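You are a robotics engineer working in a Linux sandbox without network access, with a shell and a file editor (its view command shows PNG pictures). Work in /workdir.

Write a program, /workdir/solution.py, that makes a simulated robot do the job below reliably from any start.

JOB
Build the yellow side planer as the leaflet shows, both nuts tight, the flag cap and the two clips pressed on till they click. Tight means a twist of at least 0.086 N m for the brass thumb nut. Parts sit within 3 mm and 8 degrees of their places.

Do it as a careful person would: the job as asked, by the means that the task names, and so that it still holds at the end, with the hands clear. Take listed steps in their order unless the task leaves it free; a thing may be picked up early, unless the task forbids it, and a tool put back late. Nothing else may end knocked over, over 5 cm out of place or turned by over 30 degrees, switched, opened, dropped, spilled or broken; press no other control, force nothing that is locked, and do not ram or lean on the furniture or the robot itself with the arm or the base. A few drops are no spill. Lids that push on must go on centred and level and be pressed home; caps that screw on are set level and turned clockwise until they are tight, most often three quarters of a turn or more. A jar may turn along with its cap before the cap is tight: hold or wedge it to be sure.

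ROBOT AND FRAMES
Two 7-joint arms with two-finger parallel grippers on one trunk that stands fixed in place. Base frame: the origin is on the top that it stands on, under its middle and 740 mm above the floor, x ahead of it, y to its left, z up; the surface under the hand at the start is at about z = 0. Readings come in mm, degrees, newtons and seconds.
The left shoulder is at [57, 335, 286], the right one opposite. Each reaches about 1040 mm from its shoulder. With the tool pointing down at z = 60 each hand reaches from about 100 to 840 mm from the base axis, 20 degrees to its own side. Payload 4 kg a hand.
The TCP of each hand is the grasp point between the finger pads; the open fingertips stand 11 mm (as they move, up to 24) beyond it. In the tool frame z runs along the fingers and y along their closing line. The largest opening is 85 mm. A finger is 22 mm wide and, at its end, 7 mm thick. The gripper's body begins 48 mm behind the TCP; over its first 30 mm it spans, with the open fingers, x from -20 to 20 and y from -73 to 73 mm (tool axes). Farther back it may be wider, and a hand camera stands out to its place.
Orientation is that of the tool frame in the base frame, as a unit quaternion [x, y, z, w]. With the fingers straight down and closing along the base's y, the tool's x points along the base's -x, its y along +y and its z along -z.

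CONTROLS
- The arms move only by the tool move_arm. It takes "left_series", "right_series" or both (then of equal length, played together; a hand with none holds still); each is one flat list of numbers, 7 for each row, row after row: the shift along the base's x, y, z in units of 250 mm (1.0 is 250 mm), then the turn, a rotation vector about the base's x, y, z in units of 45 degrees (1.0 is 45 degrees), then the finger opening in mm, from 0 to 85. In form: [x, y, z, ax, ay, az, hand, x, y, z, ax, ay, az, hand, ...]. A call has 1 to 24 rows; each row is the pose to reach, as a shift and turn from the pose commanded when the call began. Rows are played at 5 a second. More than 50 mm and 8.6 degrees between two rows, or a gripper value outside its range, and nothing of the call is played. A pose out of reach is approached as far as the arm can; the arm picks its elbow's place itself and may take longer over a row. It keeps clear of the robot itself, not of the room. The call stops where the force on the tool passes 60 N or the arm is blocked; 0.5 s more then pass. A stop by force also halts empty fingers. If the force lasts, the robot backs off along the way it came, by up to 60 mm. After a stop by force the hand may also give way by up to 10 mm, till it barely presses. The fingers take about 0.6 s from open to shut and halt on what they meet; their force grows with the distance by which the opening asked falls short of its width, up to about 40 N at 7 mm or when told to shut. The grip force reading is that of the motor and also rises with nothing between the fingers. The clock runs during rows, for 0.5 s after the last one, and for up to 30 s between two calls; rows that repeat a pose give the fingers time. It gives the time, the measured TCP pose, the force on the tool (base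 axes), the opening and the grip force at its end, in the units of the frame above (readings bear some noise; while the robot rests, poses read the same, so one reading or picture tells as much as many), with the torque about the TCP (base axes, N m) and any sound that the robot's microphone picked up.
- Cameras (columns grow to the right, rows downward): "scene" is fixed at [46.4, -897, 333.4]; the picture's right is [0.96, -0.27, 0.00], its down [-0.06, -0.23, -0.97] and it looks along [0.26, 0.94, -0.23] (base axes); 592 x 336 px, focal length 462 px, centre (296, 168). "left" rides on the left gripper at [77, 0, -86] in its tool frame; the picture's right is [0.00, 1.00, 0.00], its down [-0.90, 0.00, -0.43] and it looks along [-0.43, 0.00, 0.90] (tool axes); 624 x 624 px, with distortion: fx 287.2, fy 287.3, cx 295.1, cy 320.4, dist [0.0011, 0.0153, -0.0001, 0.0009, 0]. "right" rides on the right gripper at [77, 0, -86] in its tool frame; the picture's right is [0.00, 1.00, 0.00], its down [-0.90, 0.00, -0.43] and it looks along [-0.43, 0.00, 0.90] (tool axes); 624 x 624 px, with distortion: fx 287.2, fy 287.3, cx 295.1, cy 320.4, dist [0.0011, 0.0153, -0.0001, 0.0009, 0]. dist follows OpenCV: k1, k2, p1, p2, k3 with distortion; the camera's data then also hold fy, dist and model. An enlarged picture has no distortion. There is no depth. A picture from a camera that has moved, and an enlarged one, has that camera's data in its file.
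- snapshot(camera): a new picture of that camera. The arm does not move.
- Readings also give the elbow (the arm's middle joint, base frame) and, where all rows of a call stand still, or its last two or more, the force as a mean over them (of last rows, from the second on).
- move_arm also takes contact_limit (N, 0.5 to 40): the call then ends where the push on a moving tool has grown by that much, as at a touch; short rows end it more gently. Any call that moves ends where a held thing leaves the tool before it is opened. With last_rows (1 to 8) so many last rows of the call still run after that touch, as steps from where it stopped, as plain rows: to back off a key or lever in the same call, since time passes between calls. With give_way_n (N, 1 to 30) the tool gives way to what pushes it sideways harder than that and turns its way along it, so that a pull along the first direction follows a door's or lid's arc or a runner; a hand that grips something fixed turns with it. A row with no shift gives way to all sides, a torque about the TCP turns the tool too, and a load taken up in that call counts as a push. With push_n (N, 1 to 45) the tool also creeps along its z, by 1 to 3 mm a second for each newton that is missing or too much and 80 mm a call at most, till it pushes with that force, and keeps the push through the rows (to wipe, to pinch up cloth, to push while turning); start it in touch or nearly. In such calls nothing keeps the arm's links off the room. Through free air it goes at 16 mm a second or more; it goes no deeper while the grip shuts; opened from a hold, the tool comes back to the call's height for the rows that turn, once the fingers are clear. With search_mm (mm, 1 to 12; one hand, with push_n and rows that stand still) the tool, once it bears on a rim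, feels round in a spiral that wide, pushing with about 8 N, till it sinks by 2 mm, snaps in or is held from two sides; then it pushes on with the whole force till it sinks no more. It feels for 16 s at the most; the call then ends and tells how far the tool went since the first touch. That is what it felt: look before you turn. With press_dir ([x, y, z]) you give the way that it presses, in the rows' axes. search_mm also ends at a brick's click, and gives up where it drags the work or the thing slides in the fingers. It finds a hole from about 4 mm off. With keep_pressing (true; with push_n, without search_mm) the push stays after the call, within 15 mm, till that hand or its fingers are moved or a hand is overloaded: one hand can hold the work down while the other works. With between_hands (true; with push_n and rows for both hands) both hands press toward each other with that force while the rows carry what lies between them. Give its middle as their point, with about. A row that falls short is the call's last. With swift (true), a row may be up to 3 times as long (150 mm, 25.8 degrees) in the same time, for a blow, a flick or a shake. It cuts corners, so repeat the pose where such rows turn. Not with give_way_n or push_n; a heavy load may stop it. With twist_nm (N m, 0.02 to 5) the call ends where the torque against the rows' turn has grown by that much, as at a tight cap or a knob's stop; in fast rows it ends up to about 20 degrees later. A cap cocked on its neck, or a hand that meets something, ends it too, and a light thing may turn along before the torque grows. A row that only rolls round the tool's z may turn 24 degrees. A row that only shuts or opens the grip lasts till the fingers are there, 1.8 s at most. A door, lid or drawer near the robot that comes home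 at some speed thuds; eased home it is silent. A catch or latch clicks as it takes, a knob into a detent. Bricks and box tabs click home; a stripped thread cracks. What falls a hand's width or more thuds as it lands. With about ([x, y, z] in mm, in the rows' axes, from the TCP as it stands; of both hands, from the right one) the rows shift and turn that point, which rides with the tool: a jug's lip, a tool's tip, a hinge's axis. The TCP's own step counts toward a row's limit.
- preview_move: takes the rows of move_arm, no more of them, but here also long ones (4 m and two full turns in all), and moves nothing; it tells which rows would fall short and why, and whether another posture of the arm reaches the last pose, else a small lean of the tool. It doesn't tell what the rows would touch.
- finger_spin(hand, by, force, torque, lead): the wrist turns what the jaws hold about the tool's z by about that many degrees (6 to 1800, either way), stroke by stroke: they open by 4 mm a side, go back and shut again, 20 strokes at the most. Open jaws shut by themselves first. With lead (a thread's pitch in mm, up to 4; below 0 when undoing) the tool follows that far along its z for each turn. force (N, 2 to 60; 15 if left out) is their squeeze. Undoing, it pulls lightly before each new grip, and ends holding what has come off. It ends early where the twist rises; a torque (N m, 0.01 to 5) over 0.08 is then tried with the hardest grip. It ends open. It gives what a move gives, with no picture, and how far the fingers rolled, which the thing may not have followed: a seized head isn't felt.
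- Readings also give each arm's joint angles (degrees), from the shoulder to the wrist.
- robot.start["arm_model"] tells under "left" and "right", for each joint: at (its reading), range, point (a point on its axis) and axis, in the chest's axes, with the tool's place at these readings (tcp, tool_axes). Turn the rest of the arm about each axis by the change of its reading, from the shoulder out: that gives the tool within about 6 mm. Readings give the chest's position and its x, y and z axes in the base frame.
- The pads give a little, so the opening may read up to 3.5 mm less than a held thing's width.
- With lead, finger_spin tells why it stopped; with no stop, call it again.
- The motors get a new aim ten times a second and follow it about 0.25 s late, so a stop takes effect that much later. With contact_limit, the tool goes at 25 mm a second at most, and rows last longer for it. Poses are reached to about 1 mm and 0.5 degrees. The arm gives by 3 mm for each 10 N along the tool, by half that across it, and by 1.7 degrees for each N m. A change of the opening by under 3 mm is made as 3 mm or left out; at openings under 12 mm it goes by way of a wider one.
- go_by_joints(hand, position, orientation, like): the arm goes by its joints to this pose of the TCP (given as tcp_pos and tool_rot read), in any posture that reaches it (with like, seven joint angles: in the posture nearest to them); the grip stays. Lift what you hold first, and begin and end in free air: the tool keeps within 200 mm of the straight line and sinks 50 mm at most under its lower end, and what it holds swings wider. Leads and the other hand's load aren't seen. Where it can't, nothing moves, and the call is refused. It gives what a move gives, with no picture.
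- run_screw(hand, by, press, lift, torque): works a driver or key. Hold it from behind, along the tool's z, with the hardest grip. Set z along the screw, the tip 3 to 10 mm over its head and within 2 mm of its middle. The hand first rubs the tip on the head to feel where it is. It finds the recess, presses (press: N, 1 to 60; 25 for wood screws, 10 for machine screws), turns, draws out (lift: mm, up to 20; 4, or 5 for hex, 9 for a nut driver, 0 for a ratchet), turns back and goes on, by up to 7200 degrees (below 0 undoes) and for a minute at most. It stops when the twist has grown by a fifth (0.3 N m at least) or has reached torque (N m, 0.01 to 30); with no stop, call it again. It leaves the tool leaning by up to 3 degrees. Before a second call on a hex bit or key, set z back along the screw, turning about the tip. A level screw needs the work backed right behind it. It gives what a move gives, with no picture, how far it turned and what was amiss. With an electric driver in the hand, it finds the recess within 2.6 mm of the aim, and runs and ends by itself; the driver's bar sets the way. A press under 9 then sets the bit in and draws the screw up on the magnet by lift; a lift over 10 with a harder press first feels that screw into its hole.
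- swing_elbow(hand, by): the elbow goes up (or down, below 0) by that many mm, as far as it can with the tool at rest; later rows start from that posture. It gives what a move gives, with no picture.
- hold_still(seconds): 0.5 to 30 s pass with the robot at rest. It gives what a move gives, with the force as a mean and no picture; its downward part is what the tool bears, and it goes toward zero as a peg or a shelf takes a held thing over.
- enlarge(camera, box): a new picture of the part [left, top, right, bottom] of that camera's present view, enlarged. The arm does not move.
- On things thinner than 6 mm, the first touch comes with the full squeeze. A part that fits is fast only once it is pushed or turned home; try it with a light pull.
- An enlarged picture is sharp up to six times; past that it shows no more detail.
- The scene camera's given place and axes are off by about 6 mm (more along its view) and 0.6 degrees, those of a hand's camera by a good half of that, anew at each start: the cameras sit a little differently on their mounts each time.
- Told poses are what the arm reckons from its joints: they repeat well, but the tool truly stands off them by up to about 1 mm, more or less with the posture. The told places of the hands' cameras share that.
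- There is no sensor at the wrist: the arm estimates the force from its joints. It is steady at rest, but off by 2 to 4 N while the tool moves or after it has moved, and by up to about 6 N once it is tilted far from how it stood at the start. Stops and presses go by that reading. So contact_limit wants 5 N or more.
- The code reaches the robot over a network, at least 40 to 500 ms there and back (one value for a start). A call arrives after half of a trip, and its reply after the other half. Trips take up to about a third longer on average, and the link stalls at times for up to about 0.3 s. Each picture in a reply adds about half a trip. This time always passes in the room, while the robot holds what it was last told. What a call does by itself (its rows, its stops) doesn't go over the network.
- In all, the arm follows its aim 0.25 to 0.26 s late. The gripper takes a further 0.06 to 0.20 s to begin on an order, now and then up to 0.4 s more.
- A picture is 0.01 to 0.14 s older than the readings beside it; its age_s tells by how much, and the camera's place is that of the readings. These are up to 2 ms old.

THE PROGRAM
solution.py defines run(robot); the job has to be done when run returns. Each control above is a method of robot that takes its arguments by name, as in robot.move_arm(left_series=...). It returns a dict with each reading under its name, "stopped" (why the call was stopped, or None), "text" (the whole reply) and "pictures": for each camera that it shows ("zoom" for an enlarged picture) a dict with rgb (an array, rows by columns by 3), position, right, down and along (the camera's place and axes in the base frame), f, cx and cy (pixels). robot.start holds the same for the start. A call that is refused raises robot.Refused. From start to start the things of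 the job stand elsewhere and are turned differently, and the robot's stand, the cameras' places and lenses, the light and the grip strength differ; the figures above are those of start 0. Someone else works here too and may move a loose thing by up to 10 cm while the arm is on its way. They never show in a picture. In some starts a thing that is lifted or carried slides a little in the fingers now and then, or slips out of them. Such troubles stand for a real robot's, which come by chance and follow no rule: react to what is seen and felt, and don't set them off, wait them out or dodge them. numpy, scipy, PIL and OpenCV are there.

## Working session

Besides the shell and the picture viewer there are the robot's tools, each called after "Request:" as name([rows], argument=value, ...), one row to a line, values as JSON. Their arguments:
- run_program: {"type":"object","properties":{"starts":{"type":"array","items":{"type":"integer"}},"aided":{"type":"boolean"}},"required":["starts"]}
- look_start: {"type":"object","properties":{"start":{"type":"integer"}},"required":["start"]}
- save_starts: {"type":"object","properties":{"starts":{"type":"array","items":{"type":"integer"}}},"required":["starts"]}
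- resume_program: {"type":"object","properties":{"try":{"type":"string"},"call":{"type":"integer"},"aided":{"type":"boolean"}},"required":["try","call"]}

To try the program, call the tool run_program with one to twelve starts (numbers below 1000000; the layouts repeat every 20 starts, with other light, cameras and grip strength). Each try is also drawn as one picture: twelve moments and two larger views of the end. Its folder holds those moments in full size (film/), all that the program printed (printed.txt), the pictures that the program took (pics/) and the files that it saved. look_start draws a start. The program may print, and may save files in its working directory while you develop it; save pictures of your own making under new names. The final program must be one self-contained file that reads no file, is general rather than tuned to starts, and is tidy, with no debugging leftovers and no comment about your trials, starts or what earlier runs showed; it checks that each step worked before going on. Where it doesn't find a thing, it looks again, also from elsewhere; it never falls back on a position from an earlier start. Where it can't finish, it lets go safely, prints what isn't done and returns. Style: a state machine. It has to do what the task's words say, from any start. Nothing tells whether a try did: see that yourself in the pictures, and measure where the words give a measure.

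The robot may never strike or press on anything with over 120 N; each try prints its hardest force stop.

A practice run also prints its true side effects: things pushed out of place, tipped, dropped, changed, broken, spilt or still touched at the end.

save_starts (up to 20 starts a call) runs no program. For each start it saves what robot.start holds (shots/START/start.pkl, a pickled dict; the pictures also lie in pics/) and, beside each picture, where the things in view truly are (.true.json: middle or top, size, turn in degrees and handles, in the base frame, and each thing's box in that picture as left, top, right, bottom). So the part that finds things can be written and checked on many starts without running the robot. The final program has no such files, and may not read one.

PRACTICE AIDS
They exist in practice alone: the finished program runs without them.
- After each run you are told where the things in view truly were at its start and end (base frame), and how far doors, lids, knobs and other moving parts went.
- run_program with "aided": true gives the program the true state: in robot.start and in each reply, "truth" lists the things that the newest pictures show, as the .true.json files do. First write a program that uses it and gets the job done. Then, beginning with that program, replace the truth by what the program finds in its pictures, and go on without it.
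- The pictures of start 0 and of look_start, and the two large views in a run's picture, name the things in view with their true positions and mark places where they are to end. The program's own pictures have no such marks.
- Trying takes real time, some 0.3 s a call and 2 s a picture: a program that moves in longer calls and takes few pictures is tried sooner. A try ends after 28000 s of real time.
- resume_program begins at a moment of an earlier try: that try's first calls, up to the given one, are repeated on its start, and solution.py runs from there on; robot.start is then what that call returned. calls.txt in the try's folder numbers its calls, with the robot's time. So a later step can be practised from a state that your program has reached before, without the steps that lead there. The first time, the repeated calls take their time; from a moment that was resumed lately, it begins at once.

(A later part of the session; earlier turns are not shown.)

```bash
cd /workdir; cat src/g_plan.py src/f_world.py
```

```text
# ---------------------------------------------------------------- planning a pick and its place

LOOK_HEIGHT = 110.0         # how far the arm has to be free to rise over a grip
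TRAVEL_HEIGHT = 215.0       # of an empty hand
LIFT = 25.0                 # how far a part is lifted before it is looked at
HOVER = 15.0                # how far above its first touch a part arrives
STROKE = 30.0               # how far the hand rolls to either side as it turns a nut
WALLS = (730.0, 570.0)      # x and y that the arms stay short of
BONE = 48.0                 # the arms' radius
MAST = np.r_[[(0, 0, 25, 58), (35, 0, 100, 45), (-35, 0, 100, 50)], np.linspace((-5, 0, 120, 32), (-190, 0, 760, 32), 17)]
OWN_COLUMN = np.array([(0, 0, z, 49) for z in range(0, 201, 25)] + [(0, 0, 245, 60), (0, 0, 285, 66)], float)
OTHER_COLUMN = np.array([(0, 0, z, 56) for z in range(0, 201, 25)] + [(0, 0, 245, 72), (0, 0, 285, 82)], float)


@dataclass(eq=False)
class Goal:
    """Where a part is to be set."""
    pose: np.ndarray
    step: Step = None           # None for a stopover
    cost: float = 0.0

    @property
    def engages(self):
        return self.step.kind.engages if self.step else 0.0

    @property
    def stroke(self):
        return STROKE if self.step and self.step.way == "screw" else 0.0

    def suits(self, grip):
        """Whether a part in that grip can be set here, for all that the tool's lean tells."""
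        place = self.pose @ grip.tool
        centred = not self.stroke or np.hypot(*grip.tool[:2, 3]) < 2
        return centred and lean(place) <= (self.step.kind.steepest if self.step else 55) and abs(place[2, 1]) < 0.05


@dataclass(eq=False)
class Plan:
    arm: Arm
    thing: Thing
    grip: Grip
    goal: Goal
    opening: float              # of the fingers as they come down
    joints: np.ndarray          # at the grip
    cost: float


def lean(tool):
    return float(np.degrees(np.arccos(np.clip(-tool[2, 2], -1, 1))))


def looking_down(x, y, z, yaw=0.0):
    return shift(x, y, z) @ turn(EZ, yaw) @ UPSIDE_DOWN


def parked(arm):
    """Joint angles that keep an arm high and out of the other one's way."""
    return arm.chain.signs * (20 if arm.chain.shoulder[1] > 0 else -50, -8, 0, 75, 0, 100, 0)


class Planner:
    """Finds grips and ways. With slack it keeps smaller margins: a part never sits in the fingers quite as planned."""

    def __init__(self, world, arms, slack=0):
        self.world = world
        self.arms = arms
        self.slack = slack
        self.balls = {}             # for each arm, the rest of the robot
        for arm, other in (arms, arms[::-1]):
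            columns = [column + np.r_[a.chain.shoulder[:2], 0, 0] for a, column in ((arm, OWN_COLUMN), (other, OTHER_COLUMN))]
            bones = other.chain.bones(parked(other))
            hand = apply(other.chain.forward(parked(other))[0], [(0, 0, -110), (0, 0, -30)])
            self.balls[arm] = np.vstack([MAST, *columns, np.c_[bones, np.full(len(bones), BONE)], np.c_[hand, (105, 80)]])

    def leeway(self, arm, joints):
        """By how much the arm and its hand keep farther from the robot and the walls than they have to."""
        bones, balls = arm.chain.bones(joints), self.balls[arm]
        hand = apply(arm.chain.forward(joints)[0], hand_probes(40)[0][::12])
        with_upper_arm = np.r_[balls, np.c_[bones[:5], np.full(5, BONE)]]
        return min((cdist(bones[3:], balls[:, :3]) - balls[:, 3]).min() - BONE - 10,
                   (cdist(hand, with_upper_arm[:, :3]) - with_upper_arm[:, 3]).min() - 10,
                   (WALLS - bones[:, :2]).min() - BONE, (WALLS - hand[:, :2]).min())

    def fits(self, arm, joints, pillars):
        """Whether the arm keeps clear of the robot and the room."""
        bones, give = arm.chain.bones(joints)[3:], 6 * self.slack
        return self.leeway(arm, joints) > -give and spare_room(pillars, bones, np.full(len(bones), BONE + 10 - give)) >= 0

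    def postures(self, arm, tool, pillars):
        """The joints, the easiest first, with which the arm reaches a pose and fits there."""
        for _, rough in arm.chain.postures(tool):
            joints = arm.chain.follow(rough, tool, 4)
            if arm.chain.strain(joints) < np.inf and self.fits(arm, joints, pillars):
                yield joints

    def glide(self, arm, joints, poses, pillars):
        """The joints after rows through the poses, or None if the arm would not get through."""
        for k, goal in enumerate(poses):
            before, joints = joints, arm.chain.follow(joints, goal)
            if np.abs(joints - before).max() > 22 + 4 * self.slack or arm.chain.spare(joints).min() < 3.5 - 2 * self.slack:
                return None
            if (len(poses) - 1 - k) % 2 == 0 and not self.fits(arm, joints, pillars):
                return None
        return joints

    def above(self, arm, joints, tool):
        """The pose and joints to which the arm can rise straight up, to the height at which it travels."""
        pillars = self.world.pillars()
        for higher in line(tool, raised(tool, TRAVEL_HEIGHT - tool[2, 3]), 20, 5) if tool[2, 3] < TRAVEL_HEIGHT - 5 else ():
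            next_joints = self.glide(arm, joints, [higher], pillars)
            if next_joints is None:
                break
            tool, joints = higher, next_joints
        return tool, joints

    def passable(self, arm, joints, end):
        """Whether an arm with an empty hand can go straight from some joint angles to others."""
        pillars = self.world.pillars()
        return all(self.fits(arm, between, pillars) and hand_room(pillars, raised(arm.chain.forward(between)[0], -15), 60) >= 0
                   for between in np.linspace(joints, end, int(np.abs(end - joints).max() / 6) + 3)[1:-1])

    def route(self, arm, joints, start, goal, pillars, load):
        """A low way up from the start, across, and down to the goal: its poses and the last joints, or None."""
        points = np.vstack([hand_probes(30)[0][::5], load])
        needs = np.full(len(points), 12.0)
        for height in max(start[2, 3], goal[2, 3]) + np.arange(0, 180, 20):
            first, last = (raised(T, height - T[2, 3]) for T in (start, goal))
            if min(spare_room(pillars, apply(T, points), needs) for T in (first, last)) < 0:
                continue
            up = line(start, first, 25, 5)
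            lifted = self.glide(arm, joints, up, pillars)
            if lifted is None:
                return None
            ends = sorted(arm.chain.postures(last), key=lambda entry: entry[0] + np.linalg.norm(entry[1] - lifted) / 60)
            ways = [self.sweep(arm.chain, lifted, end, first, last) for _, end in ends[:2]] + [line(first, last, 25, 5)]
            too_low = False
            for across in ways:
                if any(spare_room(pillars, apply(T, points), needs) < 0 for T in across):
                    too_low = True
                    continue
                rest = across + line(last, goal, 25, 5)
                arrived = self.glide(arm, lifted, rest, pillars)
                if arrived is not None:
                    return up + rest, arrived
            if not too_low:
                return None
        return None

    @staticmethod
    def sweep(chain, joints, end, first, last):
        """Level poses from first to last, near the way that the joints would take the tool."""
        count = int(np.abs(end - joints).max() / 3) + 1
        poses = [chain.forward(joints + (end - joints) * k / count)[0] for k in range(count + 1)]
        slips = step_between(poses[0], first), step_between(poses[-1], last)
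        kept = [first]
        for k, T in enumerate(poses[1:], 1):
            T = nudged(T, slips[0] * (1 - k / count) + slips[1] * k / count)
            T[2, 3] = last[2, 3]
            if k == count or np.linalg.norm(step_between(kept[-1], T) / (25, 25, 25, 5, 5, 5)) > 0.55:
                kept += line(kept[-1], T, 30, 6)
        return kept[1:]

    def pick_cost(self, thing, grip):
        """What speaks against taking the thing so, and the opening to come down with."""
        tool = thing.pose @ grip.taking
        others = self.world.pillars(without=thing)
        shut = hand_room(others, tool, grip.width)
        best = (np.inf, 0.0)
        for gap in (6.0, 4.0, 9.0, 2.5, 12.0) if shut >= 0 else ():
            opening = grip.width + 2 * gap
            spare = min(shut + 2, hand_room(others, tool, opening) + 1, hand_room(thing.pillars, tool, opening) + 1.5)
            if spare >= 2:
                best = min(best, (max(0.0, 4.5 - spare) * 0.3 + abs(gap - 6) * 0.05, opening))
            if best[0] < 0.2:
                break
        return best

    def place_cost(self, thing, grip, goal):
        """What speaks against setting the thing down so, and how far above the goal it has to be let go."""
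        others = self.world.pillars(without=thing)
        for early in np.arange(0, (thing.kind.drops if goal.step else 5) + 0.5):
            tool = raised(goal.pose @ grip.tool, early)
            spare = min(hand_room(others, tool @ turn(EZ, roll), grip.width + gap)
                        for gap in (0, 8) for roll in np.arange(-goal.stroke, goal.stroke + 1, 15))
            if spare >= 0:
                return 0.2 * early + 0.1 * max(0.0, 2 - spare), early
        return (2.0, early) if spare >= -0.8 * self.slack else (np.inf, 0.0)

    def carriage(self, arm, joints, start, thing, grip, goal):
        """The poses that carry a held thing from the start to over its goal, or None if it could not be set there."""
        place, pillars = goal.pose @ grip.tool, self.world.pillars(without=thing)
        hover = raised(place, goal.engages + HOVER)
        way = self.route(arm, joints, start, hover, pillars, apply(inv(grip.tool), thing.kind.shape.skin(6.0)))
        end = way and self.glide(arm, way[1], line(hover, place, 25, 5), pillars)
        return way[0] if end is not None and abs(end[6]) + goal.stroke < 168 + 4 * self.slack else None

    def pushing(self, arm, kind, seat):
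        """An upright pose in which the shut fingers touch the top of a seated part, and the joints for it."""
        pillars, yaw = self.world.pillars(), yaw_of(arm.aim @ UPSIDE_DOWN)
        for by in (0, 30, -30, 60, -60, 90, -90, 135, -135, 180):
            tool = looking_down(*apply(seat, (0, 0, kind.shape.top + fingertip(0))), yaw + by)
            for joints in self.postures(arm, tool, pillars) if hand_room(pillars, tool, 0) >= 0 else ():
                if self.glide(arm, joints, line(tool, raised(tool, LOOK_HEIGHT), 25, 5), pillars) is not None:
                    return tool, joints
        raise Setback(f"the {arm.name} arm does not reach over the {kind.name}")

    def seats(self, step):
        return [Goal(self.world.seat(step) @ turn(EZ, 360 * k / step.kind.symmetry), step) for k in range(step.kind.symmetry)]

    def free_spots(self, thing, count=3):
        """Places on the board with much room around them, for the thing to be set down and taken anew."""
        pillars = [p for p in self.world.pillars(without=thing) if p.high[2] > BOARD_TOP + 2]
        grid = apply(self.world.board, [(x, y, 3) for x in range(-75, 136, 15) for y in range(-315, 316, 15)])
        room = np.min([p.gap(grid) for p in pillars], axis=0)
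        size = thing.kind.shape.size / 2
        bases = cdist(grid[:, :2], [arm.chain.shoulder[:2] for arm in self.arms]).min(axis=1)
        worth = np.minimum(room - size, 55) - np.abs(bases - 400) / 6
        spots = []
        for k in np.argsort(-worth):
            if len(spots) < count and room[k] > size + 8 and all(np.linalg.norm(grid[k] - s) > 80 for s in spots):
                spots.append(grid[k])
        return spots

    def stopovers(self, thing, rests):
        """Goals at which the thing lies on a free spot in one of those rests."""
        shape, goals = thing.kind.shape, []
        for (rank, spot), (order, rest), yaw in itertools.product(enumerate(self.free_spots(thing)), enumerate(rests), range(0, 360, 30)):
            T = shift(*spot) @ turn(EZ, yaw) @ rest @ shift(*-shape.middle)
            goals.append(Goal(raised(T, BOARD_TOP - shape.lowest(T)), cost=0.3 * rank + 0.5 * order))
        return goals

    def goals_for(self, plan, grip):
        """The goals to try for a thing that is held so: the planned one, like ones, then any stopover."""
        thing, planned = plan.thing, plan.goal
        like = self.seats(planned.step) if planned.step else []
        like.sort(key=lambda goal: -goal.pose[:3, 0] @ planned.pose[:3, 0])
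        aside = self.stopovers(thing, thing.kind.rests) + [Goal(thing.pose)]
        aside.sort(key=lambda goal: goal.cost + np.linalg.norm(step_between(planned.pose, goal.pose)[3:]) / 30)
        for goal in [planned] + like[1:] + aside:
            if lean(goal.pose @ grip.tool) < 68 and self.place_cost(thing, grip, goal)[0] < np.inf:
                yield goal

    def choose(self, things, step, barred):
        """The plan for one of some like things. One that has fallen on the hull goes first."""
        hull = self.world.hull.pillars[0]
        fallen = [thing for thing in things if hull.gap(thing.middle[None] * (1, 1, 0))[0] < 0]
        for group in (fallen, things):
            direct = [Search(self, thing, self.seats(step), barred).run() for thing in group] if len(group) > 1 else []
            plan = min(filter(None, direct), key=lambda plan: plan.cost, default=None)
            plan = plan or next(filter(None, (self.plan(thing, step, barred) for thing in group)), None)
            if plan:
                return plan
        return None

    def plan(self, thing, step, barred):
        """How to take the thing to its seat or else, in that order of choice, to where it can be taken on from, or be turned further."""
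        seats, rests = self.seats(step), thing.kind.rests

        @functools.cache
        def leads_on(goal):
            moved = Thing(thing.kind, goal.pose)
            with self.world.supposing(thing, moved):
                return Search(self, moved, seats, dearest=6.0).run() is not None

        direct = Search(self, thing, seats, barred).run()
        if direct and direct.cost < 4:
            return direct
        onward = self.stopovers(thing, [rest for rest in rests if thing.kind.symmetry != ROUND or rest is UPRIGHT])
        further = self.stopovers(thing, [rest for rest in rests if rest[2, 2] > thing.pose[2, 2] - 0.5])
        searches = [Search(self, thing, onward, barred, accepts=leads_on), Search(self, thing, onward, barred, True, leads_on),
                    Search(self, thing, [goal for goal in further if goal.pose[2, 2] > thing.pose[2, 2] + 0.5], barred),
                    Search(self, thing, further, barred, True)]
        return direct or next(filter(None, map(Search.run, searches)), None)


class Search:
    """Finds the cheapest way to take a thing and set it at one of some goals. The dear checks come last.

    `barred` lists arms with tool poses at which a pick has failed.
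    """

    def __init__(self, planner, thing, goals, barred=(), cramped=False, accepts=lambda goal: True, dearest=14.0):
        self.planner, self.thing, self.goals, self.barred = planner, thing, goals, barred
        self.cramped, self.accepts, self.dearest = cramped, accepts, dearest
        self.pillars = planner.world.pillars(without=thing)
        self.queue, self.order = [], itertools.count()
        self.known, self.failures = {}, collections.Counter()

    def push(self, cost, stage, *arguments):
        if cost < self.dearest:
            heapq.heappush(self.queue, (cost, next(self.order), stage, arguments))

    def recall(self, what, tool, find):
        key = what, np.round(tool[:3] * (50, 50, 50, 2)).astype(int).tobytes()
            self.known[key] = find()

    def strain(self, arm, tool):
        return self.recall(arm, tool, lambda: min([entry[0] for entry in arm.chain.postures(tool)], default=np.inf))

    def run(self):
        for grip in self.thing.kind.grips(self.thing.pose, self.cramped) if self.goals else ():
            pick = self.thing.pose @ grip.taking
            if any(goal.suits(grip) for goal in self.goals[::1 if len(self.goals) < 30 else 12]):
                for arm in self.planner.arms:
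                    self.push(grip.cost + (lean(pick) / 35) ** 2 + 4 * abs(pick[2, 1]), self.reach_pick, arm, grip, pick)
        while self.queue and self.failures.total() < 200:
            cost, _, stage, arguments = heapq.heappop(self.queue)
            plan = stage(cost, *arguments)
            if plan:
                return plan
        return None

    def reach_pick(self, cost, arm, grip, pick):
        if not any(arm is other and np.linalg.norm(step_between(pick, T)) < 12 for other, T in self.barred):
            far = max(0.0, np.linalg.norm(pick[:2, 3] - arm.chain.shoulder[:2]) - 480) / 200
            self.push(cost + self.strain(arm, pick) + far, self.clear_pick, arm, grip, pick)

    def clear_pick(self, cost, arm, grip, pick):
        extra, opening = self.recall("pick", pick, lambda: self.planner.pick_cost(self.thing, grip))
        self.push(cost + extra, self.stand_at_pick, arm, grip, pick, opening)

    def stand_at_pick(self, cost, arm, grip, pick, opening):
        up = line(pick, raised(pick, LOOK_HEIGHT), 25, 5)
        ways = ((joints, self.planner.glide(arm, joints, up, self.pillars)) for joints in self.planner.postures(arm, pick, self.pillars))
        for rank, (joints, risen) in enumerate(itertools.islice((way for way in ways if way[1] is not None), 2)):
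            tight = max(0.0, 20 - min(self.planner.leeway(arm, joints), self.planner.leeway(arm, risen))) / 8
            for goal in self.goals:
                if goal.suits(grip):
                    turned = np.linalg.norm(step_between(self.thing.pose, goal.pose)[3:])
                    extra = 0.5 * rank + tight + goal.cost + (lean(goal.pose @ grip.tool) / 50) ** 2 + turned / 400
                    self.push(cost + extra, self.clear_place, Plan(arm, self.thing, grip, goal, opening, joints, cost))

    def clear_place(self, cost, plan):
        place = plan.goal.pose @ plan.grip.tool
        if self.strain(plan.arm, place) < np.inf:
            extra = self.recall("place", place, lambda: self.planner.place_cost(self.thing, plan.grip, plan.goal)[0])
            self.push(cost + self.strain(plan.arm, place) + extra, self.confirm, plan)

    def confirm(self, cost, plan):
        arm, grip, goal = plan.arm, plan.grip, plan.goal
        marks = (arm, grip), (arm, goal, round(yaw_of(goal.pose @ grip.tool @ UPSIDE_DOWN) / 30))
        if max(self.failures[mark] for mark in marks) >= 3 or not self.accepts(goal):
            return None
        pick = self.thing.pose @ grip.taking
        joints = arm.chain.follow(plan.joints, raised(pick, LIFT), 3)
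        if self.planner.carriage(arm, joints, raised(pick, LIFT), self.thing, grip, goal) is None:
            self.failures.update(marks)
            return None
        plan.cost = cost
        return plan


# ---------------------------------------------------------------- what stands where

class Pillar(Solid):
    """A solid with all that lies under it: a hand that is clear of it can come straight down."""

    def __init__(self, corners, rounding=0.0):
        corners = np.asarray(corners, float)
        super().__init__(np.vstack([corners, corners * (1, 1, 0) - 60 * EZ]), rounding)
        self.low, self.high = self.corners.min(axis=0) - rounding, self.corners.max(axis=0) + rounding


class Thing:
    def __init__(self, kind, T):
        self.kind = kind
        self.pose = T
        self.pillars = [Pillar(apply(T, solid.corners), solid.rounding) for solid in kind.shape.solids]

    @property
    def middle(self):
        return apply(self.pose, self.kind.shape.middle)

    @property
    def skin(self):
        return apply(self.pose, self.kind.shape.skin())


ROOMY = 4.0     # more spare room than this is not worth having


def spare_room(pillars, points, needs):
    """By how much the tightest of the points has more room than it needs."""
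    reach = np.max(needs) + ROOMY
    low, high = points.min(axis=0) - reach, points.max(axis=0) + reach
    spare = min(ROOMY, float((points[:, 2] - needs).min()))
    for pillar in pillars:
        if (pillar.low < high).all() and (pillar.high > low).all():
            near = np.flatnonzero(points[:, 2] < pillar.high[2] + reach)
            near = near[((points[near] > pillar.low - reach) & (points[near] < pillar.high + reach)).all(axis=1)]
            if len(near):
                spare = min(spare, float((pillar.gap(points[near]) - needs[near]).min()))
    return spare


def hand_room(pillars, tool, opening):
    points, needs = hand_probes(round(opening))
    return spare_room(pillars, apply(tool, points), needs)


BOARD = Shape([box((-120, 180), (-380, 380), (-BOARD_TOP, 0))])         # in the hull's frame, as are the next two
BLOCKS = Shape([box((-58, -46), (-20, 20), (-1, 9)), box((46, 58), (-20, 20), (-1, 9)), box((-20, 20), (-139, -127), (-1, 9)),
                box((-4, 4), (110, 118), (-1, 9)), box((55, 75), (-216, -186), (-1, 8)), box((59, 73), (-309, -301), (-1, 8))])
LEAFLET = Shape([Solid([(x, y, z - BOARD_TOP) for x, z in ((192, 0), (390, 272), (420, 272)) for y in (-270, 260)])])


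def on_board(hull):
    return levelled(raised(hull, BOARD_TOP - hull[2, 3]))


class World:
    """The board, the hull in its jig, the parts that are on it, and the loose ones."""

    def __init__(self):
        self.board = self.hull = None
        self.bench = []
        self.clutter = []           # pillars for what is no part of the job
        self.loose = []
        self.seats = {}             # for each step that is done, its part's pose in the hull's frame
        self.built = {}

    def set_board(self, hull):
        """Lays out the board, the jig and the leaflet around the hull."""
        self.board = hull
        self.bench = [Pillar(apply(hull, solid.corners)) for solid in BOARD.solids + BLOCKS.solids + LEAFLET.solids]
        self.set_hull(hull)

    def in_jig(self, hull):
        gap = step_between(self.board, hull)
        return np.hypot(*gap[:2]) < 5 and abs(gap[5]) < 2.5

    def set_hull(self, T):
        """The board has moved along with a hull that is farther off than its jig allows."""
        if not self.in_jig(T):
            self.set_board(T)
        self.hull = Thing(HULL, T)
        self.built = {step: Thing(step.kind, T @ seat) for step, seat in self.seats.items()}

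    def build_in(self, step, T):
        self.seats[step] = inv(self.hull.pose) @ T
        self.built[step] = Thing(step.kind, T)

    def take_out(self, step):
        del self.seats[step], self.built[step]

    @property
    def todo(self):
        return [step for step in STEPS if step not in self.seats]

    def seat(self, step, near=None):
        """Where the step's part is to end; of the turns in which it looks the same, the one nearest to a pose."""
        seats = [self.hull.pose @ step.seat @ turn(EZ, 360 * k / step.kind.symmetry) for k in range(step.kind.symmetry)]
        return seats[0] if near is None else max(seats, key=lambda T: T[:3, 0] @ near[:3, 0])

    def is_on(self, step, thing):
        """Whether a loose thing has found the step's seat, fastened or not."""
        seat = self.seat(step, thing.pose)
        gap = step_between(seat, thing.pose)
        return bool(thing.kind is step.kind and np.hypot(*gap[:2]) < 3 and np.linalg.norm(gap[3:]) < 9
                    and -3 < thing.kind.height(thing.pose, seat) < step.leeway)

    @contextlib.contextmanager
    def supposing(self, thing, moved):
        """The world as it would be with a loose thing moved."""
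        loose = self.loose
        self.loose = [moved if t is thing else t for t in loose]
        try:
            yield
        finally:
            self.loose = loose

    def things(self, without=None):
        return [thing for thing in [self.hull, *self.built.values(), *self.loose] if thing not in (without, None)]

    def screens(self, without=None):
        """The things as they hide others, lowered a little so that they leave what stands on them in view."""
        board = [] if self.board is None else [(BOARD, self.board)]
        return [(shape, raised(T, -1.2)) for shape, T in board + [(t.kind.shape, t.pose) for t in self.things(without)]]

    def pillars(self, without=None):
        return self.bench + self.clutter + [p for thing in self.things(without) for p in thing.pillars]


class Relief:
    """The heights of all that a part can lie on, in cells of a millimetre, with some play at each edge."""

    CORNER = np.array([0, -700])
    SIZE = np.array([750, 1400])

    def __init__(self, world=None, without=None):
        heights = np.full(self.SIZE[::-1], 0 if world else BOARD_TOP, np.float32)
        tops = []
        if world:
            bearers = world.bench[:-1] + [p for t in world.things(without) for p in t.pillars]
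            tops = [(p.high[2], p.high[2], p.corners) for p in bearers]
            hollows = [flat(rectangle((-12, 38), ends), 0) for ends in POCKETS] + [ring(x, y, 0, 9) for x, y in SLUG_HOLES]
            rim, floor = world.hull.pillars[0].high[2] + 0.1, world.hull.pose[2, 3] + POCKET_FLOOR
            tops += [(rim, floor, apply(world.hull.pose, hollow)) for hollow in hollows]
        for _, height, corners in sorted(tops, key=lambda top: top[0]):
            outline = cv2.convexHull(np.round((corners[:, :2] - self.CORNER) * 8).astype(np.int32))
            cv2.fillConvexPoly(heights, outline, float(height), shift=3)
        play = cv2.getStructuringElement(cv2.MORPH_ELLIPSE, (5, 5))
        self.low, self.high = cv2.erode(heights, play), cv2.dilate(heights, play)

    def under(self, points, level):
        """The heights under the points; close to an edge, whichever is nearest to the level."""
        cells = np.clip(np.round(points[..., :2] - self.CORNER).astype(int), 0, self.SIZE - 1)
        return np.clip(level, self.low[cells[..., 1], cells[..., 0]], self.high[cells[..., 1], cells[..., 0]])

    def levels(self, point, radius):
        """The heights that take up some room around a point."""
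        around = np.vstack([ring(*point, radius * share) for share in (0.1, 0.4, 0.7, 1.0)])
        heights, counts = np.unique(np.round(self.under(around, 0.0)), return_counts=True)
        return heights[np.argsort(-counts)[:3]]

    def settle(self, kind, T, level):
        """The pose in which a part comes to rest if it sinks and tips, its weight staying over the same spot."""
        centre = apply(T, kind.balance)
        skin = apply(T, kind.shape.skin(max(2.5, kind.shape.size / 40))) - centre
        rot = np.eye(3)
        for step in (8, 8, 8, 8, 4, 4, 2, 1, 0.5):
            tries = np.array([rot] + [rotation(axis) @ rot for axis in ring(0, 0, 0, step, 8)])
            points = skin @ tries.transpose(0, 2, 1)
            heights = (self.under(points + centre, level) - points[..., 2]).max(axis=1)
            best = np.argmin(heights + 0.012 * step * (np.arange(9) > 0))
            rot = tries[best]
        return pose(rot, np.r_[centre[:2], heights[best]]) @ shift(*-centre) @ T
```

```bash
cd /workdir; cat src/e_kinds.py src/d_arm.py src/b_parts.py
```

```text
# ---------------------------------------------------------------- how each kind of part lies, is held and goes on

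UPRIGHT, ON_SIDE, UPSIDE_DOWN = np.eye(4), turn(EY, 90), turn(EY, 180)
ROUND = 24
ALL_ROUND, ACROSS_X, ACROSS_Y = range(0, 360, 360 // ROUND), (90, 270), (0, 180)
TILTS = [base + tilt for base in (0, 90, 180, 270) for tilt in (-30, -20, -10, 0, 10, 20, 30, 37, 45, 53)]
ASIDES = (0, -5, 5)


@dataclass(eq=False)
class Pinch:
    """A place at which to hold a part. With no yaw and no tilt the tool points down its z and closes along its y."""
    place: np.ndarray
    yaws: tuple
    width: float
    insets: tuple           # how far behind the fingertips the place may lie, the best first
    tilts: tuple = tuple(TILTS)
    asides: tuple = (0,)    # how far off the pads' middle line it may lie
    cost: float = 0.0


@dataclass(eq=False)
class Grip:
    tool: np.ndarray        # the tool's pose in the part's frame, once the part is held
    taking: np.ndarray      # and while the fingers shut: they turn the part by the difference
    width: float
    cost: float = 0.0


@dataclass(eq=False)
class Kind:
    name: str
    shape: Shape
    colour: str
    pinches: list
    rests: list                     # the turns in which it lies on a top, the usual one first
    symmetry: int = 1               # in how many turns about its z it looks the same
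    reversible: bool = False        # whether it looks the same upside down
    bored: bool = False             # whether a dark hole in its underside tells its ends apart
    gentle: bool = False            # whether more than a touch would swing it in the fingers
    engages: float = 10.0           # how far above its seat it meets what guides it
    drops: float = 0.0              # from how far above its seat it may be let go
    overshoot: float = 2.5          # how far past its seat it is aimed, to be sure of a touch
    squeeze: float = 18.0           # by how much the opening asked falls short of its width
    steepest: float = 62.0          # how far the tool may lean as it is set in place
    painted: Shape = None           # the part of it that has its colour
    balance: np.ndarray = None      # its centre of weight

    def __post_init__(self):
        self.painted = self.painted or self.shape
        self.balance = self.shape.skin().mean(axis=0) if self.balance is None else self.balance

    @property
    def soft(self):
        return self.squeeze < 10

    @property
    def plain(self):
        """Its colour, if it has that all over."""
        return self.colour if self.painted is self.shape else None

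    def askew(self, T):
        return min(angle_between(T[2, :3], rest[2, :3]) for rest in self.rests) > 4

    def usual(self, T):
        """Of the poses in which the part looks as it does in that one, one that is close to a rest."""
        if self.symmetry == ROUND and abs(T[2, 2]) < 0.9:
            return T @ turn(EZ, np.degrees(np.arctan2(-T[2, 1], -T[2, 0])))
        alike = [T @ turn(EZ, 360 * k / self.symmetry) for k in range(self.symmetry)]
        alike += [T @ shift(*2 * self.shape.middle) @ UPSIDE_DOWN] if self.reversible else []
        return max(alike, key=lambda A: min(0.9, max(A[2, :3] @ rest[2, :3] for rest in self.rests)))

    def height(self, T, seat):
        """How far the part at that pose is above its seat; a raised corner of its body counts, too."""
        corners = self.shape.solids[0].corners
        return max(T[2, 3] - seat[2, 3], (apply(T, corners) - apply(seat, corners))[:, 2].max() - 1)

    def grips(self, T, cramped=False):
        """The grips from above for the part at that pose; for a cramped place also skew ones, and at the pads' edges."""
        skews = [(0, 0, 0), (18, 0, 0), (-18, 0, 0), (0, 0, 20), (0, 0, -20)] if cramped else [(0, 0, 0)]
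        for pinch in self.pinches:
            for yaw, tilt, skew in itertools.product(pinch.yaws, pinch.tilts, skews):
                if skew[2] and pinch.yaws is ALL_ROUND and abs(T[2, 2]) > 0.9:
                    continue
                square = pinch.place @ turn(EZ, yaw) @ turn(EY, 180 + tilt)
                skewed = square @ pose(rotation(skew))
                up = T[2, :3] @ skewed[:3, :3]
                if up[0] < -0.45 or abs(up[1]) > 0.45 or up[2] > -0.57:
                    continue
                for inset, aside in itertools.product(pinch.insets, ASIDES + (-8, 8) if cramped else pinch.asides):
                    back = shift(aside, 0, inset - fingertip(pinch.width - 2))
                    cost = pinch.cost + (abs(inset - pinch.insets[0]) + abs(aside)) / 8 + any(skew)
                    yield Grip(square @ back, skewed @ back, pinch.width, cost)


def foam_kind(name, length):
    places, tilts = (0, -10, 10) if length < 60 else (0,), TILTS[1:8]
    pinches = [Pinch(shift(0, y, 14), ACROSS_X, 49, (3, 6, 9), tilts, cost=abs(y) / 25) for y in places]
    if length < 60:
        pinches += [Pinch(shift(x, 0, 14), ACROSS_Y, 49, (3, 6, 9), tilts, cost=abs(x) / 25) for x in places]
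    else:
        pinches += [Pinch(shift(0, y, 14), ACROSS_X, 49, (6, 9), tilts, cost=2.5) for y in (-25, 25)]
    return Kind(name, foam_shape(length), "white", pinches, [UPRIGHT], 4 if length < 60 else 2,
                gentle=True, drops=6, overshoot=0, squeeze=9, painted=Shape([box((-24, 24), (0.5 - length / 2, length / 2 - 0.5), (17, 18))]))


def bracket_kind(name, post, height):
    place = shift(0, post, min(height - 8, 30))
    return Kind(name, bracket_shape(post, height), "black",
                [Pinch(place, ACROSS_X, 12, (7, 4)), Pinch(place, ACROSS_Y, 12, (7, 4), cost=1.0)],
                [UPRIGHT, ON_SIDE, turn(EY, -90), turn(EX, -90)], engages=16, drops=2, steepest=35)


def endwise(length, insets):
    return Pinch(shift(z=length / 2) @ turn(EX, 90), ACROSS_Y, length, insets, cost=2.0)


def clip_kind(colour):
    pinches = [Pinch(shift(z=16), ACROSS_Y, 15, (4, 2, 7)), Pinch(shift(z=26), ACROSS_X, 14, (4, 2, 7), cost=0.7),
               Pinch(shift(z=21), ACROSS_Y, 14.6, (4, 2), cost=1.0), Pinch(shift(z=7), ACROSS_Y, 16, (4, 2), cost=1.5),
               Pinch(shift(z=6), ACROSS_X, 16, (4, 2), cost=2.0), Pinch(shift(z=28), ACROSS_X, 14, (12,), (0,)), endwise(42, (4, 2))]
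    return Kind(f"{colour} clip", clip_shape(), colour, pinches, [ON_SIDE, UPRIGHT, turn(EX, 90)], 2, engages=9.5)


SLUG = Kind("slug", slug_shape(), "grey",
            [Pinch(shift(z=14), ALL_ROUND, 15, (3, 6), asides=ASIDES), Pinch(shift(z=9), ALL_ROUND, 15, (5, 3), cost=0.5),
             endwise(18, (4, 2))], [UPRIGHT, ON_SIDE], ROUND, reversible=True, gentle=True, drops=6)
LONG_FOAM, SHORT_FOAM = foam_kind("long foam float", 114), foam_kind("short foam float", 49)
COVER = Kind("cover", cover_shape(), "yellow", [Pinch(shift(-30, -8, 21), ACROSS_X, 10, (6,), (0, 15))], [UPRIGHT],
             engages=29, drops=18, steepest=20)
TOW_ARM, TAIL_BRACKET = bracket_kind("tow arm", 38, 49.5), bracket_kind("tail bracket", 36, 21.2)
NUT = Kind("thumb nut", nut_shape(), "brass", [Pinch(shift(z=7), ALL_ROUND, 17.5, (4.5, 2.5), asides=ASIDES), endwise(12.5, (5, 3))],
           [UPRIGHT, UPSIDE_DOWN, ON_SIDE], ROUND, bored=True, steepest=3)
FLAG = Kind("flag", flag_shape(), "orange", [Pinch(shift(z=5), ACROSS_Y, 16, (3.5, 2), range(-15, 31, 15))], [UPRIGHT],
            engages=18, drops=3, steepest=20, painted=Shape(flag_shape().solids[2:]), balance=np.array([20, -1, 3]))
CAP = Kind("flag cap", cap_shape(), "black", [Pinch(shift(z=5.5), ALL_ROUND, 13.5, (4, 2), asides=ASIDES), endwise(12, (4, 2))],
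           [UPRIGHT, UPSIDE_DOWN, ON_SIDE], ROUND, bored=True, steepest=20)
RED_CLIP, BLUE_CLIP = clip_kind("red"), clip_kind("blue")
HULL = Kind("hull", hull_shape(), "yellow", [], [UPRIGHT])
PARTS = [COVER, LONG_FOAM, SHORT_FOAM, FLAG, RED_CLIP, BLUE_CLIP, NUT, TOW_ARM, TAIL_BRACKET, SLUG, CAP]

DECK = 26.6                         # the cover's top, in the hull's frame
POCKET_FLOOR = HALF_THICKNESS - POCKET_DEPTH
IN_JIG = {HULL: footed(HULL.shape, 0), COVER: footed(COVER.shape, HALF_THICKNESS - DECK)}


@dataclass(eq=False)
class Step:
    kind: Kind
    seat: np.ndarray        # in the hull's frame
    way: str = "set"        # "set", "screw" or "press"

    @property
    def leeway(self):
        """A part that gets this close above its seat has found it."""
        return {"set": 2.8, "screw": 7.6, "press": 5.0}[self.way]


STEPS = [Step(SLUG, shift(x, y, POCKET_FLOOR + 1)) for x, y in SLUG_HOLES] + [
    Step(LONG_FOAM, shift(13, np.mean(POCKETS[0]), POCKET_FLOOR)),
    Step(SHORT_FOAM, shift(13, np.mean(POCKETS[1]), POCKET_FLOOR)),
    Step(COVER, shift(z=DECK - HALF_THICKNESS)),
    Step(TOW_ARM, shift(*STUDS[0], DECK)),
    Step(TAIL_BRACKET, shift(*STUDS[1], DECK)),
    Step(NUT, shift(*STUDS[0], DECK + 6), "screw"),
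    Step(NUT, shift(*STUDS[1], DECK + 6), "screw"),
    Step(FLAG, shift(*PIVOT, DECK)),
    Step(CAP, shift(*PIVOT, DECK + 9.3), "press"),
    Step(RED_CLIP, shift(STUDS[0][0], STUDS[0][1] + 38, DECK + 49.5), "press"),
    Step(BLUE_CLIP, shift(STUDS[1][0], STUDS[1][1] + 36, DECK + 21.2), "press")]


# ---------------------------------------------------------------- the arms

class Setback(Exception):
    """A move did not go as planned; the step has to be taken up anew."""


class Refusal(Setback):
    """The robot did not take a call."""


class Shortfall(Setback):
    """An arm did not reach as far as it was told to."""


class Chain:
    """An arm's kinematics."""

    SWIVELS = (0, -35, 35, -70, 70)

    def __init__(self, model, chest):
        self.limits = np.array(model["range"])
        self.axes, self.points = unit(model["axis"]), np.array(model["point"]) + chest
        self.home = pose(np.array(model["tool_axes"]).T, np.array(model["tcp"]) + chest)
        self.home, self.points, self.axes = self.forward(-np.array(model["at"]))
        self.signs = np.sign(self.axes.sum(axis=1))
        self.shoulder = np.r_[self.points[0, :2], self.points[1, 2]]
        self.wrist = apply(inv(self.home), self.points[5])

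    def forward(self, joints):
        """The tool's pose, and a point on each joint's axis with its direction."""
        rot, at, points, axes = np.eye(3), np.zeros(3), np.empty((7, 3)), np.empty((7, 3))
        for k, (point, axis) in enumerate(zip(self.points, self.axes)):
            points[k], axes[k] = rot @ point + at, rot @ axis
            rot = rot @ rotation(axis * joints[k])
            at = points[k] - rot @ point
        return pose(rot, at) @ self.home, points, axes

    def follow(self, joints, goal, rounds=2):
        """The joints after a short step to the goal, made with the least joint motion."""
        for _ in range(rounds):
            tool, points, axes = self.forward(joints)
            slope = np.r_[np.radians(np.cross(axes, tool[:3, 3] - points)).T, axes.T]
            joints = joints + slope.T @ np.linalg.solve(slope @ slope.T + 1e-4 * np.eye(6), step_between(tool, goal))
        return joints

    def spare(self, joints):
        return np.minimum(joints - self.limits[:, 0], self.limits[:, 1] - joints)

    def strain(self, joints):
        """Grows toward the joints' limits, and is infinite close to them."""
        spare = self.spare(joints)
        if spare.min() < 3.0:
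            return np.inf
        return float(np.sum(np.clip(1 - spare / (30, 20, 30, 12, 40, 15, 25), 0, 1) ** 2)
                     + 0.3 * (joints[2] / 70) ** 2 + 0.3 * (joints[4] / 90) ** 2)

    def postures(self, goal):
        """Rough joint angles that reach the goal with the elbow up, the easiest first."""
        upper, fore = np.diff(self.points[[1, 3, 5], 2])
        x, y, z = apply(goal, self.wrist) - self.shoulder
        bend = (x * x + y * y + z * z - upper ** 2 - fore ** 2) / (2 * upper * fore)
        found = []
        for swivel in np.radians(self.SWIVELS) if abs(bend) < 0.95 else ():
            out = fore * np.sqrt(1 - bend ** 2)
            if x * x + y * y <= (out * np.sin(swivel)) ** 2:
                continue
            ahead = np.sqrt(x * x + y * y - (out * np.sin(swivel)) ** 2)
            arm = np.degrees([np.arctan2(y, x) - np.arctan2(out * np.sin(swivel), ahead),
                              np.arctan2(ahead, z) - np.arctan2(out * np.cos(swivel), upper + fore * bend),
                              swivel, np.arccos(bend)])
            rest = functools.reduce(np.matmul, [rotation(axis * a) for axis, a in zip((EZ, EY, EZ, EY), arm)]).T
            rest = rest @ goal[:3, :3] @ self.home[:3, :3].T
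            for s in (1, -1):
                wrist = np.degrees([np.arctan2(s * rest[1, 2], s * rest[0, 2]), s * np.arccos(np.clip(rest[2, 2], -1, 1)),
                                    np.arctan2(s * rest[2, 1], -s * rest[2, 0])])
                joints = np.r_[arm, wrist] * self.signs
                found.append((self.strain(joints), joints))
        return sorted((entry for entry in found if entry[0] < np.inf), key=lambda entry: entry[0])

    def bones(self, joints):
        """Centres of balls that fill the arm: six for the upper arm, then the forearm, the wrist and the links' overhangs."""
        tool, points, _ = self.forward(joints)
        shoulder, elbow, wrist = points[[1, 3, 5]]
        return np.vstack([np.linspace(shoulder, elbow, 6), np.linspace(elbow, wrist, 6)[1:],
                          np.linspace(wrist, apply(tool, (0, 0, -170)), 4)[1:],
                          elbow + 25 * unit(elbow - shoulder), wrist + 35 * unit(wrist - elbow)])


def line(start, goal, step, turn_step):
    """Poses from the start (left out) to the goal."""
    change = step_between(start, goal)
    count = int(max(np.linalg.norm(change[:3]) / step, np.linalg.norm(change[3:]) / turn_step) + 0.999) or 1
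    return [nudged(start, change * k / count) for k in range(1, count + 1)]


class Link:
    """The robot, its newest readings, and whether it has lately heard a part snap home."""

    def __init__(self, robot):
        self.robot = robot
        self.readings = robot.start
        self.snapped = False

    def call(self, control, **arguments):
        try:
            reply = getattr(self.robot, control)(**arguments)
        except self.robot.Refused as refusal:
            raise Refusal(f"{control} was refused: {refusal}") from refusal
        if "left_tcp_pos" in reply:
            self.readings = reply
        self.snapped |= any(sound in str(reply.get("heard")) for sound in ("snap", "click"))
        return reply


class Arm:
    """One arm with its hand and camera. Poses are in the frame that both arms share."""

    PITCH = np.radians(25.5)
    NOMINAL_MOUNT = pose(np.c_[EY, (-np.cos(PITCH), 0, -np.sin(PITCH)), (-np.sin(PITCH), 0, np.cos(PITCH))], (77, 0, -86))

    def __init__(self, link, name):
        start = link.robot.start
        self.link = link
        self.name = name
        self.chain = Chain(start["arm_model"][name], np.array(start["chest position"]))
        self.lens = start["pictures"][name]
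        self.mount = self.NOMINAL_MOUNT
        self.wood = USUAL_WOOD              # how its camera shows the board
        self.offset = np.zeros(3)           # from what this arm tells to the shared frame
        self.aim = self.tool                # the pose last commanded
        self.opening = min(85.0, self.width)

    def reading(self, what):
        return np.array(self.link.readings[f"{self.name}_{what}"], float)

    @property
    def tool(self):
        return pose(Rotation.from_quat(self.reading("tool_rot")).as_matrix(), self.reading("tcp_pos") + self.offset)

    @property
    def joints(self):
        return self.reading("joint angles")

    @property
    def width(self):
        return float(self.reading("grip_width"))

    def play(self, poses, openings=None, **options):
        """Runs through the poses, one for each row. Returns the last reply; a stop ends the run."""
        openings = [self.opening] * len(poses) if openings is None else openings
        for first in range(0, len(poses), 24):
            chunk, widths = poses[first:first + 24], openings[first:first + 24]
            rows = [np.r_[step_between(self.aim, goal) / (250, 250, 250, 45, 45, 45), width] for goal, width in zip(chunk, widths)]
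            reply = self.link.call("move_arm", **{f"{self.name}_series": np.ravel(rows).tolist()}, **options)
            self.aim, self.opening = chunk[-1], widths[-1]
            if reply["stopped"] or options.keys() & {"push_n", "give_way_n"} or "out of reach" in reply["text"]:
                self.aim = self.tool
            if reply["stopped"]:
                break
        return reply

    def move(self, *goals, step=30.0):
        """Goes through the goals in straight lines, in free air."""
        poses = [self.aim]
        for goal in goals:
            poses += line(poses[-1], goal, step, 6.0)
        self.follow(poses[1:])

    def follow(self, poses):
        """Runs through the poses, in free air."""
        self.check(poses[-1], self.play(poses))

    def feel(self, goal, force, step=3.0):
        """Goes straight toward the goal till it meets that force. Tells whether it did."""
        start, change = self.aim, step_between(self.aim, goal)
        reply = self.play(line(start, goal, step, 2.0), contact_limit=force)
        if "on the row's line" in reply["text"]:
            self.aim = nudged(start, change * (step_between(start, self.tool)[:3] @ change[:3]) / (change[:3] @ change[:3]))
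        return bool(reply["stopped"])

    def search(self):
        """Feels round, from a rim that a held part bears on, till the part sinks."""
        if not self.play([self.aim], push_n=12, search_mm=4, press_dir=[0, 0, -1])["stopped"]:
            self.go_by_joints(self.tool, self.joints)       # takes the load off

    def stir(self, force):
        """Moves in a small level circle, bearing down a little, so that a held part slips off an edge."""
        start = self.aim
        self.play([shift(*point) @ start for point in np.vstack([ring(0, 0, -1, 1.6, 12), -EZ])], contact_limit=force)
        self.play([start])

    def set_opening(self, opening):
        self.play([self.aim], [float(np.clip(opening, 0, 85))])

    def go_by_joints(self, goal, joints):
        """Goes to the goal in that posture. Where that is refused it goes by halves, and may end close by."""
        share = 1.0
        for _ in range(14):
            between = self.joints + share * (joints - self.joints)
            tool = goal if share == 1 else self.chain.forward(between)[0]
            try:
                reply = self.link.call("go_by_joints", hand=self.name, position=(tool[:3, 3] - self.offset).tolist(),
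                                       orientation=Rotation.from_matrix(tool[:3, :3]).as_quat().tolist(), like=between.tolist())
            except Refusal:
                if np.abs(joints - self.joints).max() < 12:
                    return
                share /= 2
                continue
            self.aim = tool
            self.check(tool, reply)
            if share == 1:
                return
            share = 1.0
        raise Setback(f"the {self.name} arm finds no way")

    def check(self, goal, reply):
        miss = step_between(self.tool, goal)
        if reply["stopped"]:
            self.aim = self.tool
            raise Setback(f"the {self.name} arm was stopped: {reply['stopped']}")
        if np.linalg.norm(miss[:3]) > 6 or np.linalg.norm(miss[3:]) > 3:
            self.aim = self.tool
            raise Shortfall(f"the {self.name} arm fell short")

    def look(self, points=None, border=6.0):
        """A view that takes in the points with a border (mm), or all that the camera sees."""
        size = self.lens["rgb"].shape[0]
        middle, half = np.full(2, size / 2), size / 2
        if points is not None:
            pixels, depth = View(self.lens, self.tool @ self.mount).project(points)
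            low, high = np.clip([pixels.min(axis=0), pixels.max(axis=0)], 0, size)
            half = np.clip((high - low).max() / 2 + border * self.lens["f"] / np.median(depth), size / 12, size / 2)
            middle = np.clip((low + high) / 2, half, size - half)
        window = [int(round(v)) for v in np.r_[middle - half, middle + half]]
        picture = self.link.call("enlarge", camera=self.name, box=window)["pictures"]["zoom"]
        u, _, vt = np.linalg.svd(np.c_[picture["right"], picture["down"], picture["along"]])
        tool = pose(u @ vt @ self.NOMINAL_MOUNT[:3, :3].T, self.tool[:3, 3])
        return View(picture, tool @ self.mount, [(hand_shape(round(self.width, 1)), tool)], tool, self.wood)


# ---------------------------------------------------------------- the parts (each with z = 0 at its underside)

OUTLINE = [(-45, -125), (-45, 95), (45, 125), (45, -125)]
HALF_THICKNESS = 13.0                       # of the hull and of the cover
STUDS = [(13, 30), (13, -108)]              # bow, stern
SLUG_HOLES = [(-31, y) for y in (-90, -40, 10, 60)]
POCKETS = [(-95, 20), (40, 90)]             # their ends along y; both span x from -12 to 38
POCKET_DEPTH = 10.0
PIVOT = (8, -20)
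PLATE_THICKNESS = 4.7
BOARD_TOP = 18.0


def flat(points, z):
    return [(x, y, z) for x, y in points]


def rectangle(xs, ys):
    return [(xs[0], ys[0]), (xs[1], ys[0]), (xs[1], ys[1]), (xs[0], ys[1])]


def slab():
    return Solid(flat(OUTLINE, 0) + flat(OUTLINE, HALF_THICKNESS), outlined=False)


def hull_shape():
    top = HALF_THICKNESS
    studs = [lathe([(2.5, top), (2.5, top + 27.8), (1.45, top + 28.8)], x, y, 12, False) for x, y in STUDS]
    pockets = [mark(flat(rectangle((-12, 38), ends), top), trim=1.5) for ends in POCKETS]
    return Shape([slab()] + studs, [mark(flat(OUTLINE, top), trim=6)] + pockets)


def cover_shape():
    top = HALF_THICKNESS
    solids = [slab(), box((-35, -25), (-55, 35), (top - 3, top + 14), 1.5, False),
              lathe([(3, top), (3, top + 17.2), (2.2, top + 18)], *PIVOT, 16, False)]
    solids += [lathe([(2, top), (2, top + 4.5)], 13, y, 12, False) for y in (50, -90)]
    solids += [box((35, 43), (PIVOT[1] + 2.5 * s, PIVOT[1] + 5.5 * s), (top - 1, top + 8), 0, False) for s in (-1, 1)]
    arrow = mark(flat([(-35.4, 79.9), (-24.8, 79.9), (-30.1, 90.9)], top), spacing=1.2, trim=0.6)
    return Shape(solids, [mark(flat(OUTLINE, top), trim=6), arrow] + [round_mark(x, y, top, 2.9) for x, y in STUDS])


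def footed(shape, z):
    """The hull's or the cover's shape with the hull's lower edges, which show wherever a side does."""
    corners = np.array(flat(OUTLINE, z), float)
    feet = [mark([a, b], unit(np.cross(EZ, unit(b - a)) + 0.2 * EZ), 3.0, False, 6) for a, b in zip(corners, np.roll(corners, -1, axis=0))]
    return Shape(shape.solids, [shape.marks] + feet)


def bracket_shape(post, height):
    """A plate with its stud hole at the origin, and a post with a peg on top at y = post."""
    return Shape([box((-9, 9), (-10, post + 9), (0, PLATE_THICKNESS), 0.5),
                  box((-6, 6), (post - 6, post + 6), (1, height), 1.55),
                  lathe([(3, height - 1), (3, height + 8), (1.8, height + 9.2)], 0, post, 16)],
                 [round_mark(0, 0, PLATE_THICKNESS, 2.9), round_mark(0, post - 18, PLATE_THICKNESS, 2.35)])


def foam_shape(length):
    half = length / 2 - 0.15
    top = flat(rectangle((-24.15, 24.15), (0.25 - half, half - 0.25)), 17.75)
    creases = [mark([a, b], unit((a + b) * (1, 1, 0)) + 0.13 * EZ, 1.5, closed=False, trim=2) for a, b in zip(top, np.roll(top, -1, axis=0))]
    return Shape([box((-24.4, 24.4), (-half, half), (0, 18), 1.6)], creases)


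def slug_shape():
    return Shape([lathe([(6.7, 0), (7.45, 1.5), (7.45, 16.5), (6.7, 18)])],
                 [round_mark(0, 0, 18, 6.7), round_mark(0, 0, 0, 6.7, -EZ)])


def nut_shape():
    return Shape([lathe([(8.5, 0), (9.0, 0.6), (9.0, 10.3), (6.9, 12.5)])], [round_mark(0, 0, 0, 2.8, -EZ), round_mark(0, 0, 0, 8.6, -EZ)])


def cap_shape():
    return Shape([lathe([(6.7, 0), (7.0, 0.3), (7.0, 7.9), (5.5, 10.7), (3.5, 11.5), (1.5, 12.0)])],
                 [round_mark(0, 0, 10.7, 5.5), round_mark(0, 0, 0, 3.2, -EZ)])


def flag_shape():
    return Shape([lathe([(8, 0), (8, 7.6), (7.25, 8.4)]), box((5, 115), (-1.95, 1.95), (0.6, 4.5), 0.7),
                  box((80, 115), (-45, 0), (1.4, 3.4), 0.3)], [round_mark(0, 0, 8.4, 4), round_mark(0, 0, 0, 4, -EZ)])


def clip_shape():
    jaws = [(x * 6.35, y * half, z) for x in (-1, 1) for y in (-1, 1) for half, z in ((6.8, 11.5), (6.8, 24.2), (3.1, 41.2))]
    return Shape([lathe([(7.0, 0), (7.95, 0.9), (7.95, 11.2)]), Solid(jaws, 0.5)],
                 [np.c_[ring(0, 0, 0, 1.5, 10)[:, [2, 0, 1]] + (7.3 * s, 0, 20.9),
                        np.cross(EX, ring(0, 0, 0, 1, 10)[:, [2, 0, 1]]), np.tile(s * EX, (10, 1))] for s in (-1, 1)])


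# ---------------------------------------------------------------- the hand (in the tool's frame)

def fingertip(opening):
    """How far the fingertips stand beyond the TCP."""
    return float(np.sqrt(57.15 ** 2 - (opening / 2 - 5.2) ** 2) - 33.0)


def pad(opening, side):
    tip, a = fingertip(opening), np.radians(np.linspace(0, 90, 7))
    profile = [(s * (5.9 + 5.1 * np.cos(t)), tip - 5.1 + 5.1 * np.sin(t)) for s in (-1, 1) for t in a]
    profile += [(-11, tip - 37.5), (11, tip - 37.5)]
    return Solid([(x, side * (opening / 2 + y), z) for x, z in profile for y in (0, 6.5)])


@functools.lru_cache(None)
def hand_shape(opening):
    """The pads first, then the fingers' backs, their links and the gripper's body."""
    tip, half = fingertip(opening), opening / 2
    solids = [pad(opening, s) for s in (-1, 1)]
    solids += [box((-7.5, 7.5), (s * (half + 6), s * (half + 14)), (tip - 40, tip - 5.5), 0, False) for s in (-1, 1)]
    for s in (-1, 1):
        knuckle = [(half + 1, tip - 37), (half + 17, tip - 36), (half + 33, tip - 45), (half + 33, tip - 54), (half + 1, tip - 50)]
        outer = [(half + 22, tip - 50), (half + 33, tip - 46), (70, -68), (70, -92), (30, -96)]
        inner = [(half + 2, tip - 42), (half + 14, tip - 42), (20, -80), (6, -80)]
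        for outline, depth in ((knuckle, 14), (outer, 14), (inner, 19.5)):
            solids.append(Solid([(x, s * y, z) for x in (-depth, depth) for y, z in outline], outlined=False))
    solids += [box((-20, 20), (-22, 22), (-100, -50), 0, False), lathe([(30, -72), (39, -95), (45, -170)], count=12, outlined=False),
               box((-55, -29), (-18, 18), (-122, -80), 0, False)]
    return Shape(solids)


CAMERA_HOUSINGS = [box((40, 102), (-17, 17), (-118, -80)), box((35, 77), (-47, 47), (-167, -138))]


@functools.lru_cache(None)
def hand_probes(opening):
    """Points on the hand, and the room that each of them needs."""
    solids = hand_shape(opening).solids + CAMERA_HOUSINGS
    grades = [(2.5, 0.8)] * 2 + [(3.0, 1.0)] * 2 + [(5.0, 3.0)] * 7 + [(14.0, 8.0)] * 4
    skins = [solid.skin(spacing) for solid, (spacing, _) in zip(solids, grades)]
    return np.vstack(skins), np.concatenate([np.full(len(skin), room) for skin, (_, room) in zip(skins, grades)])
```

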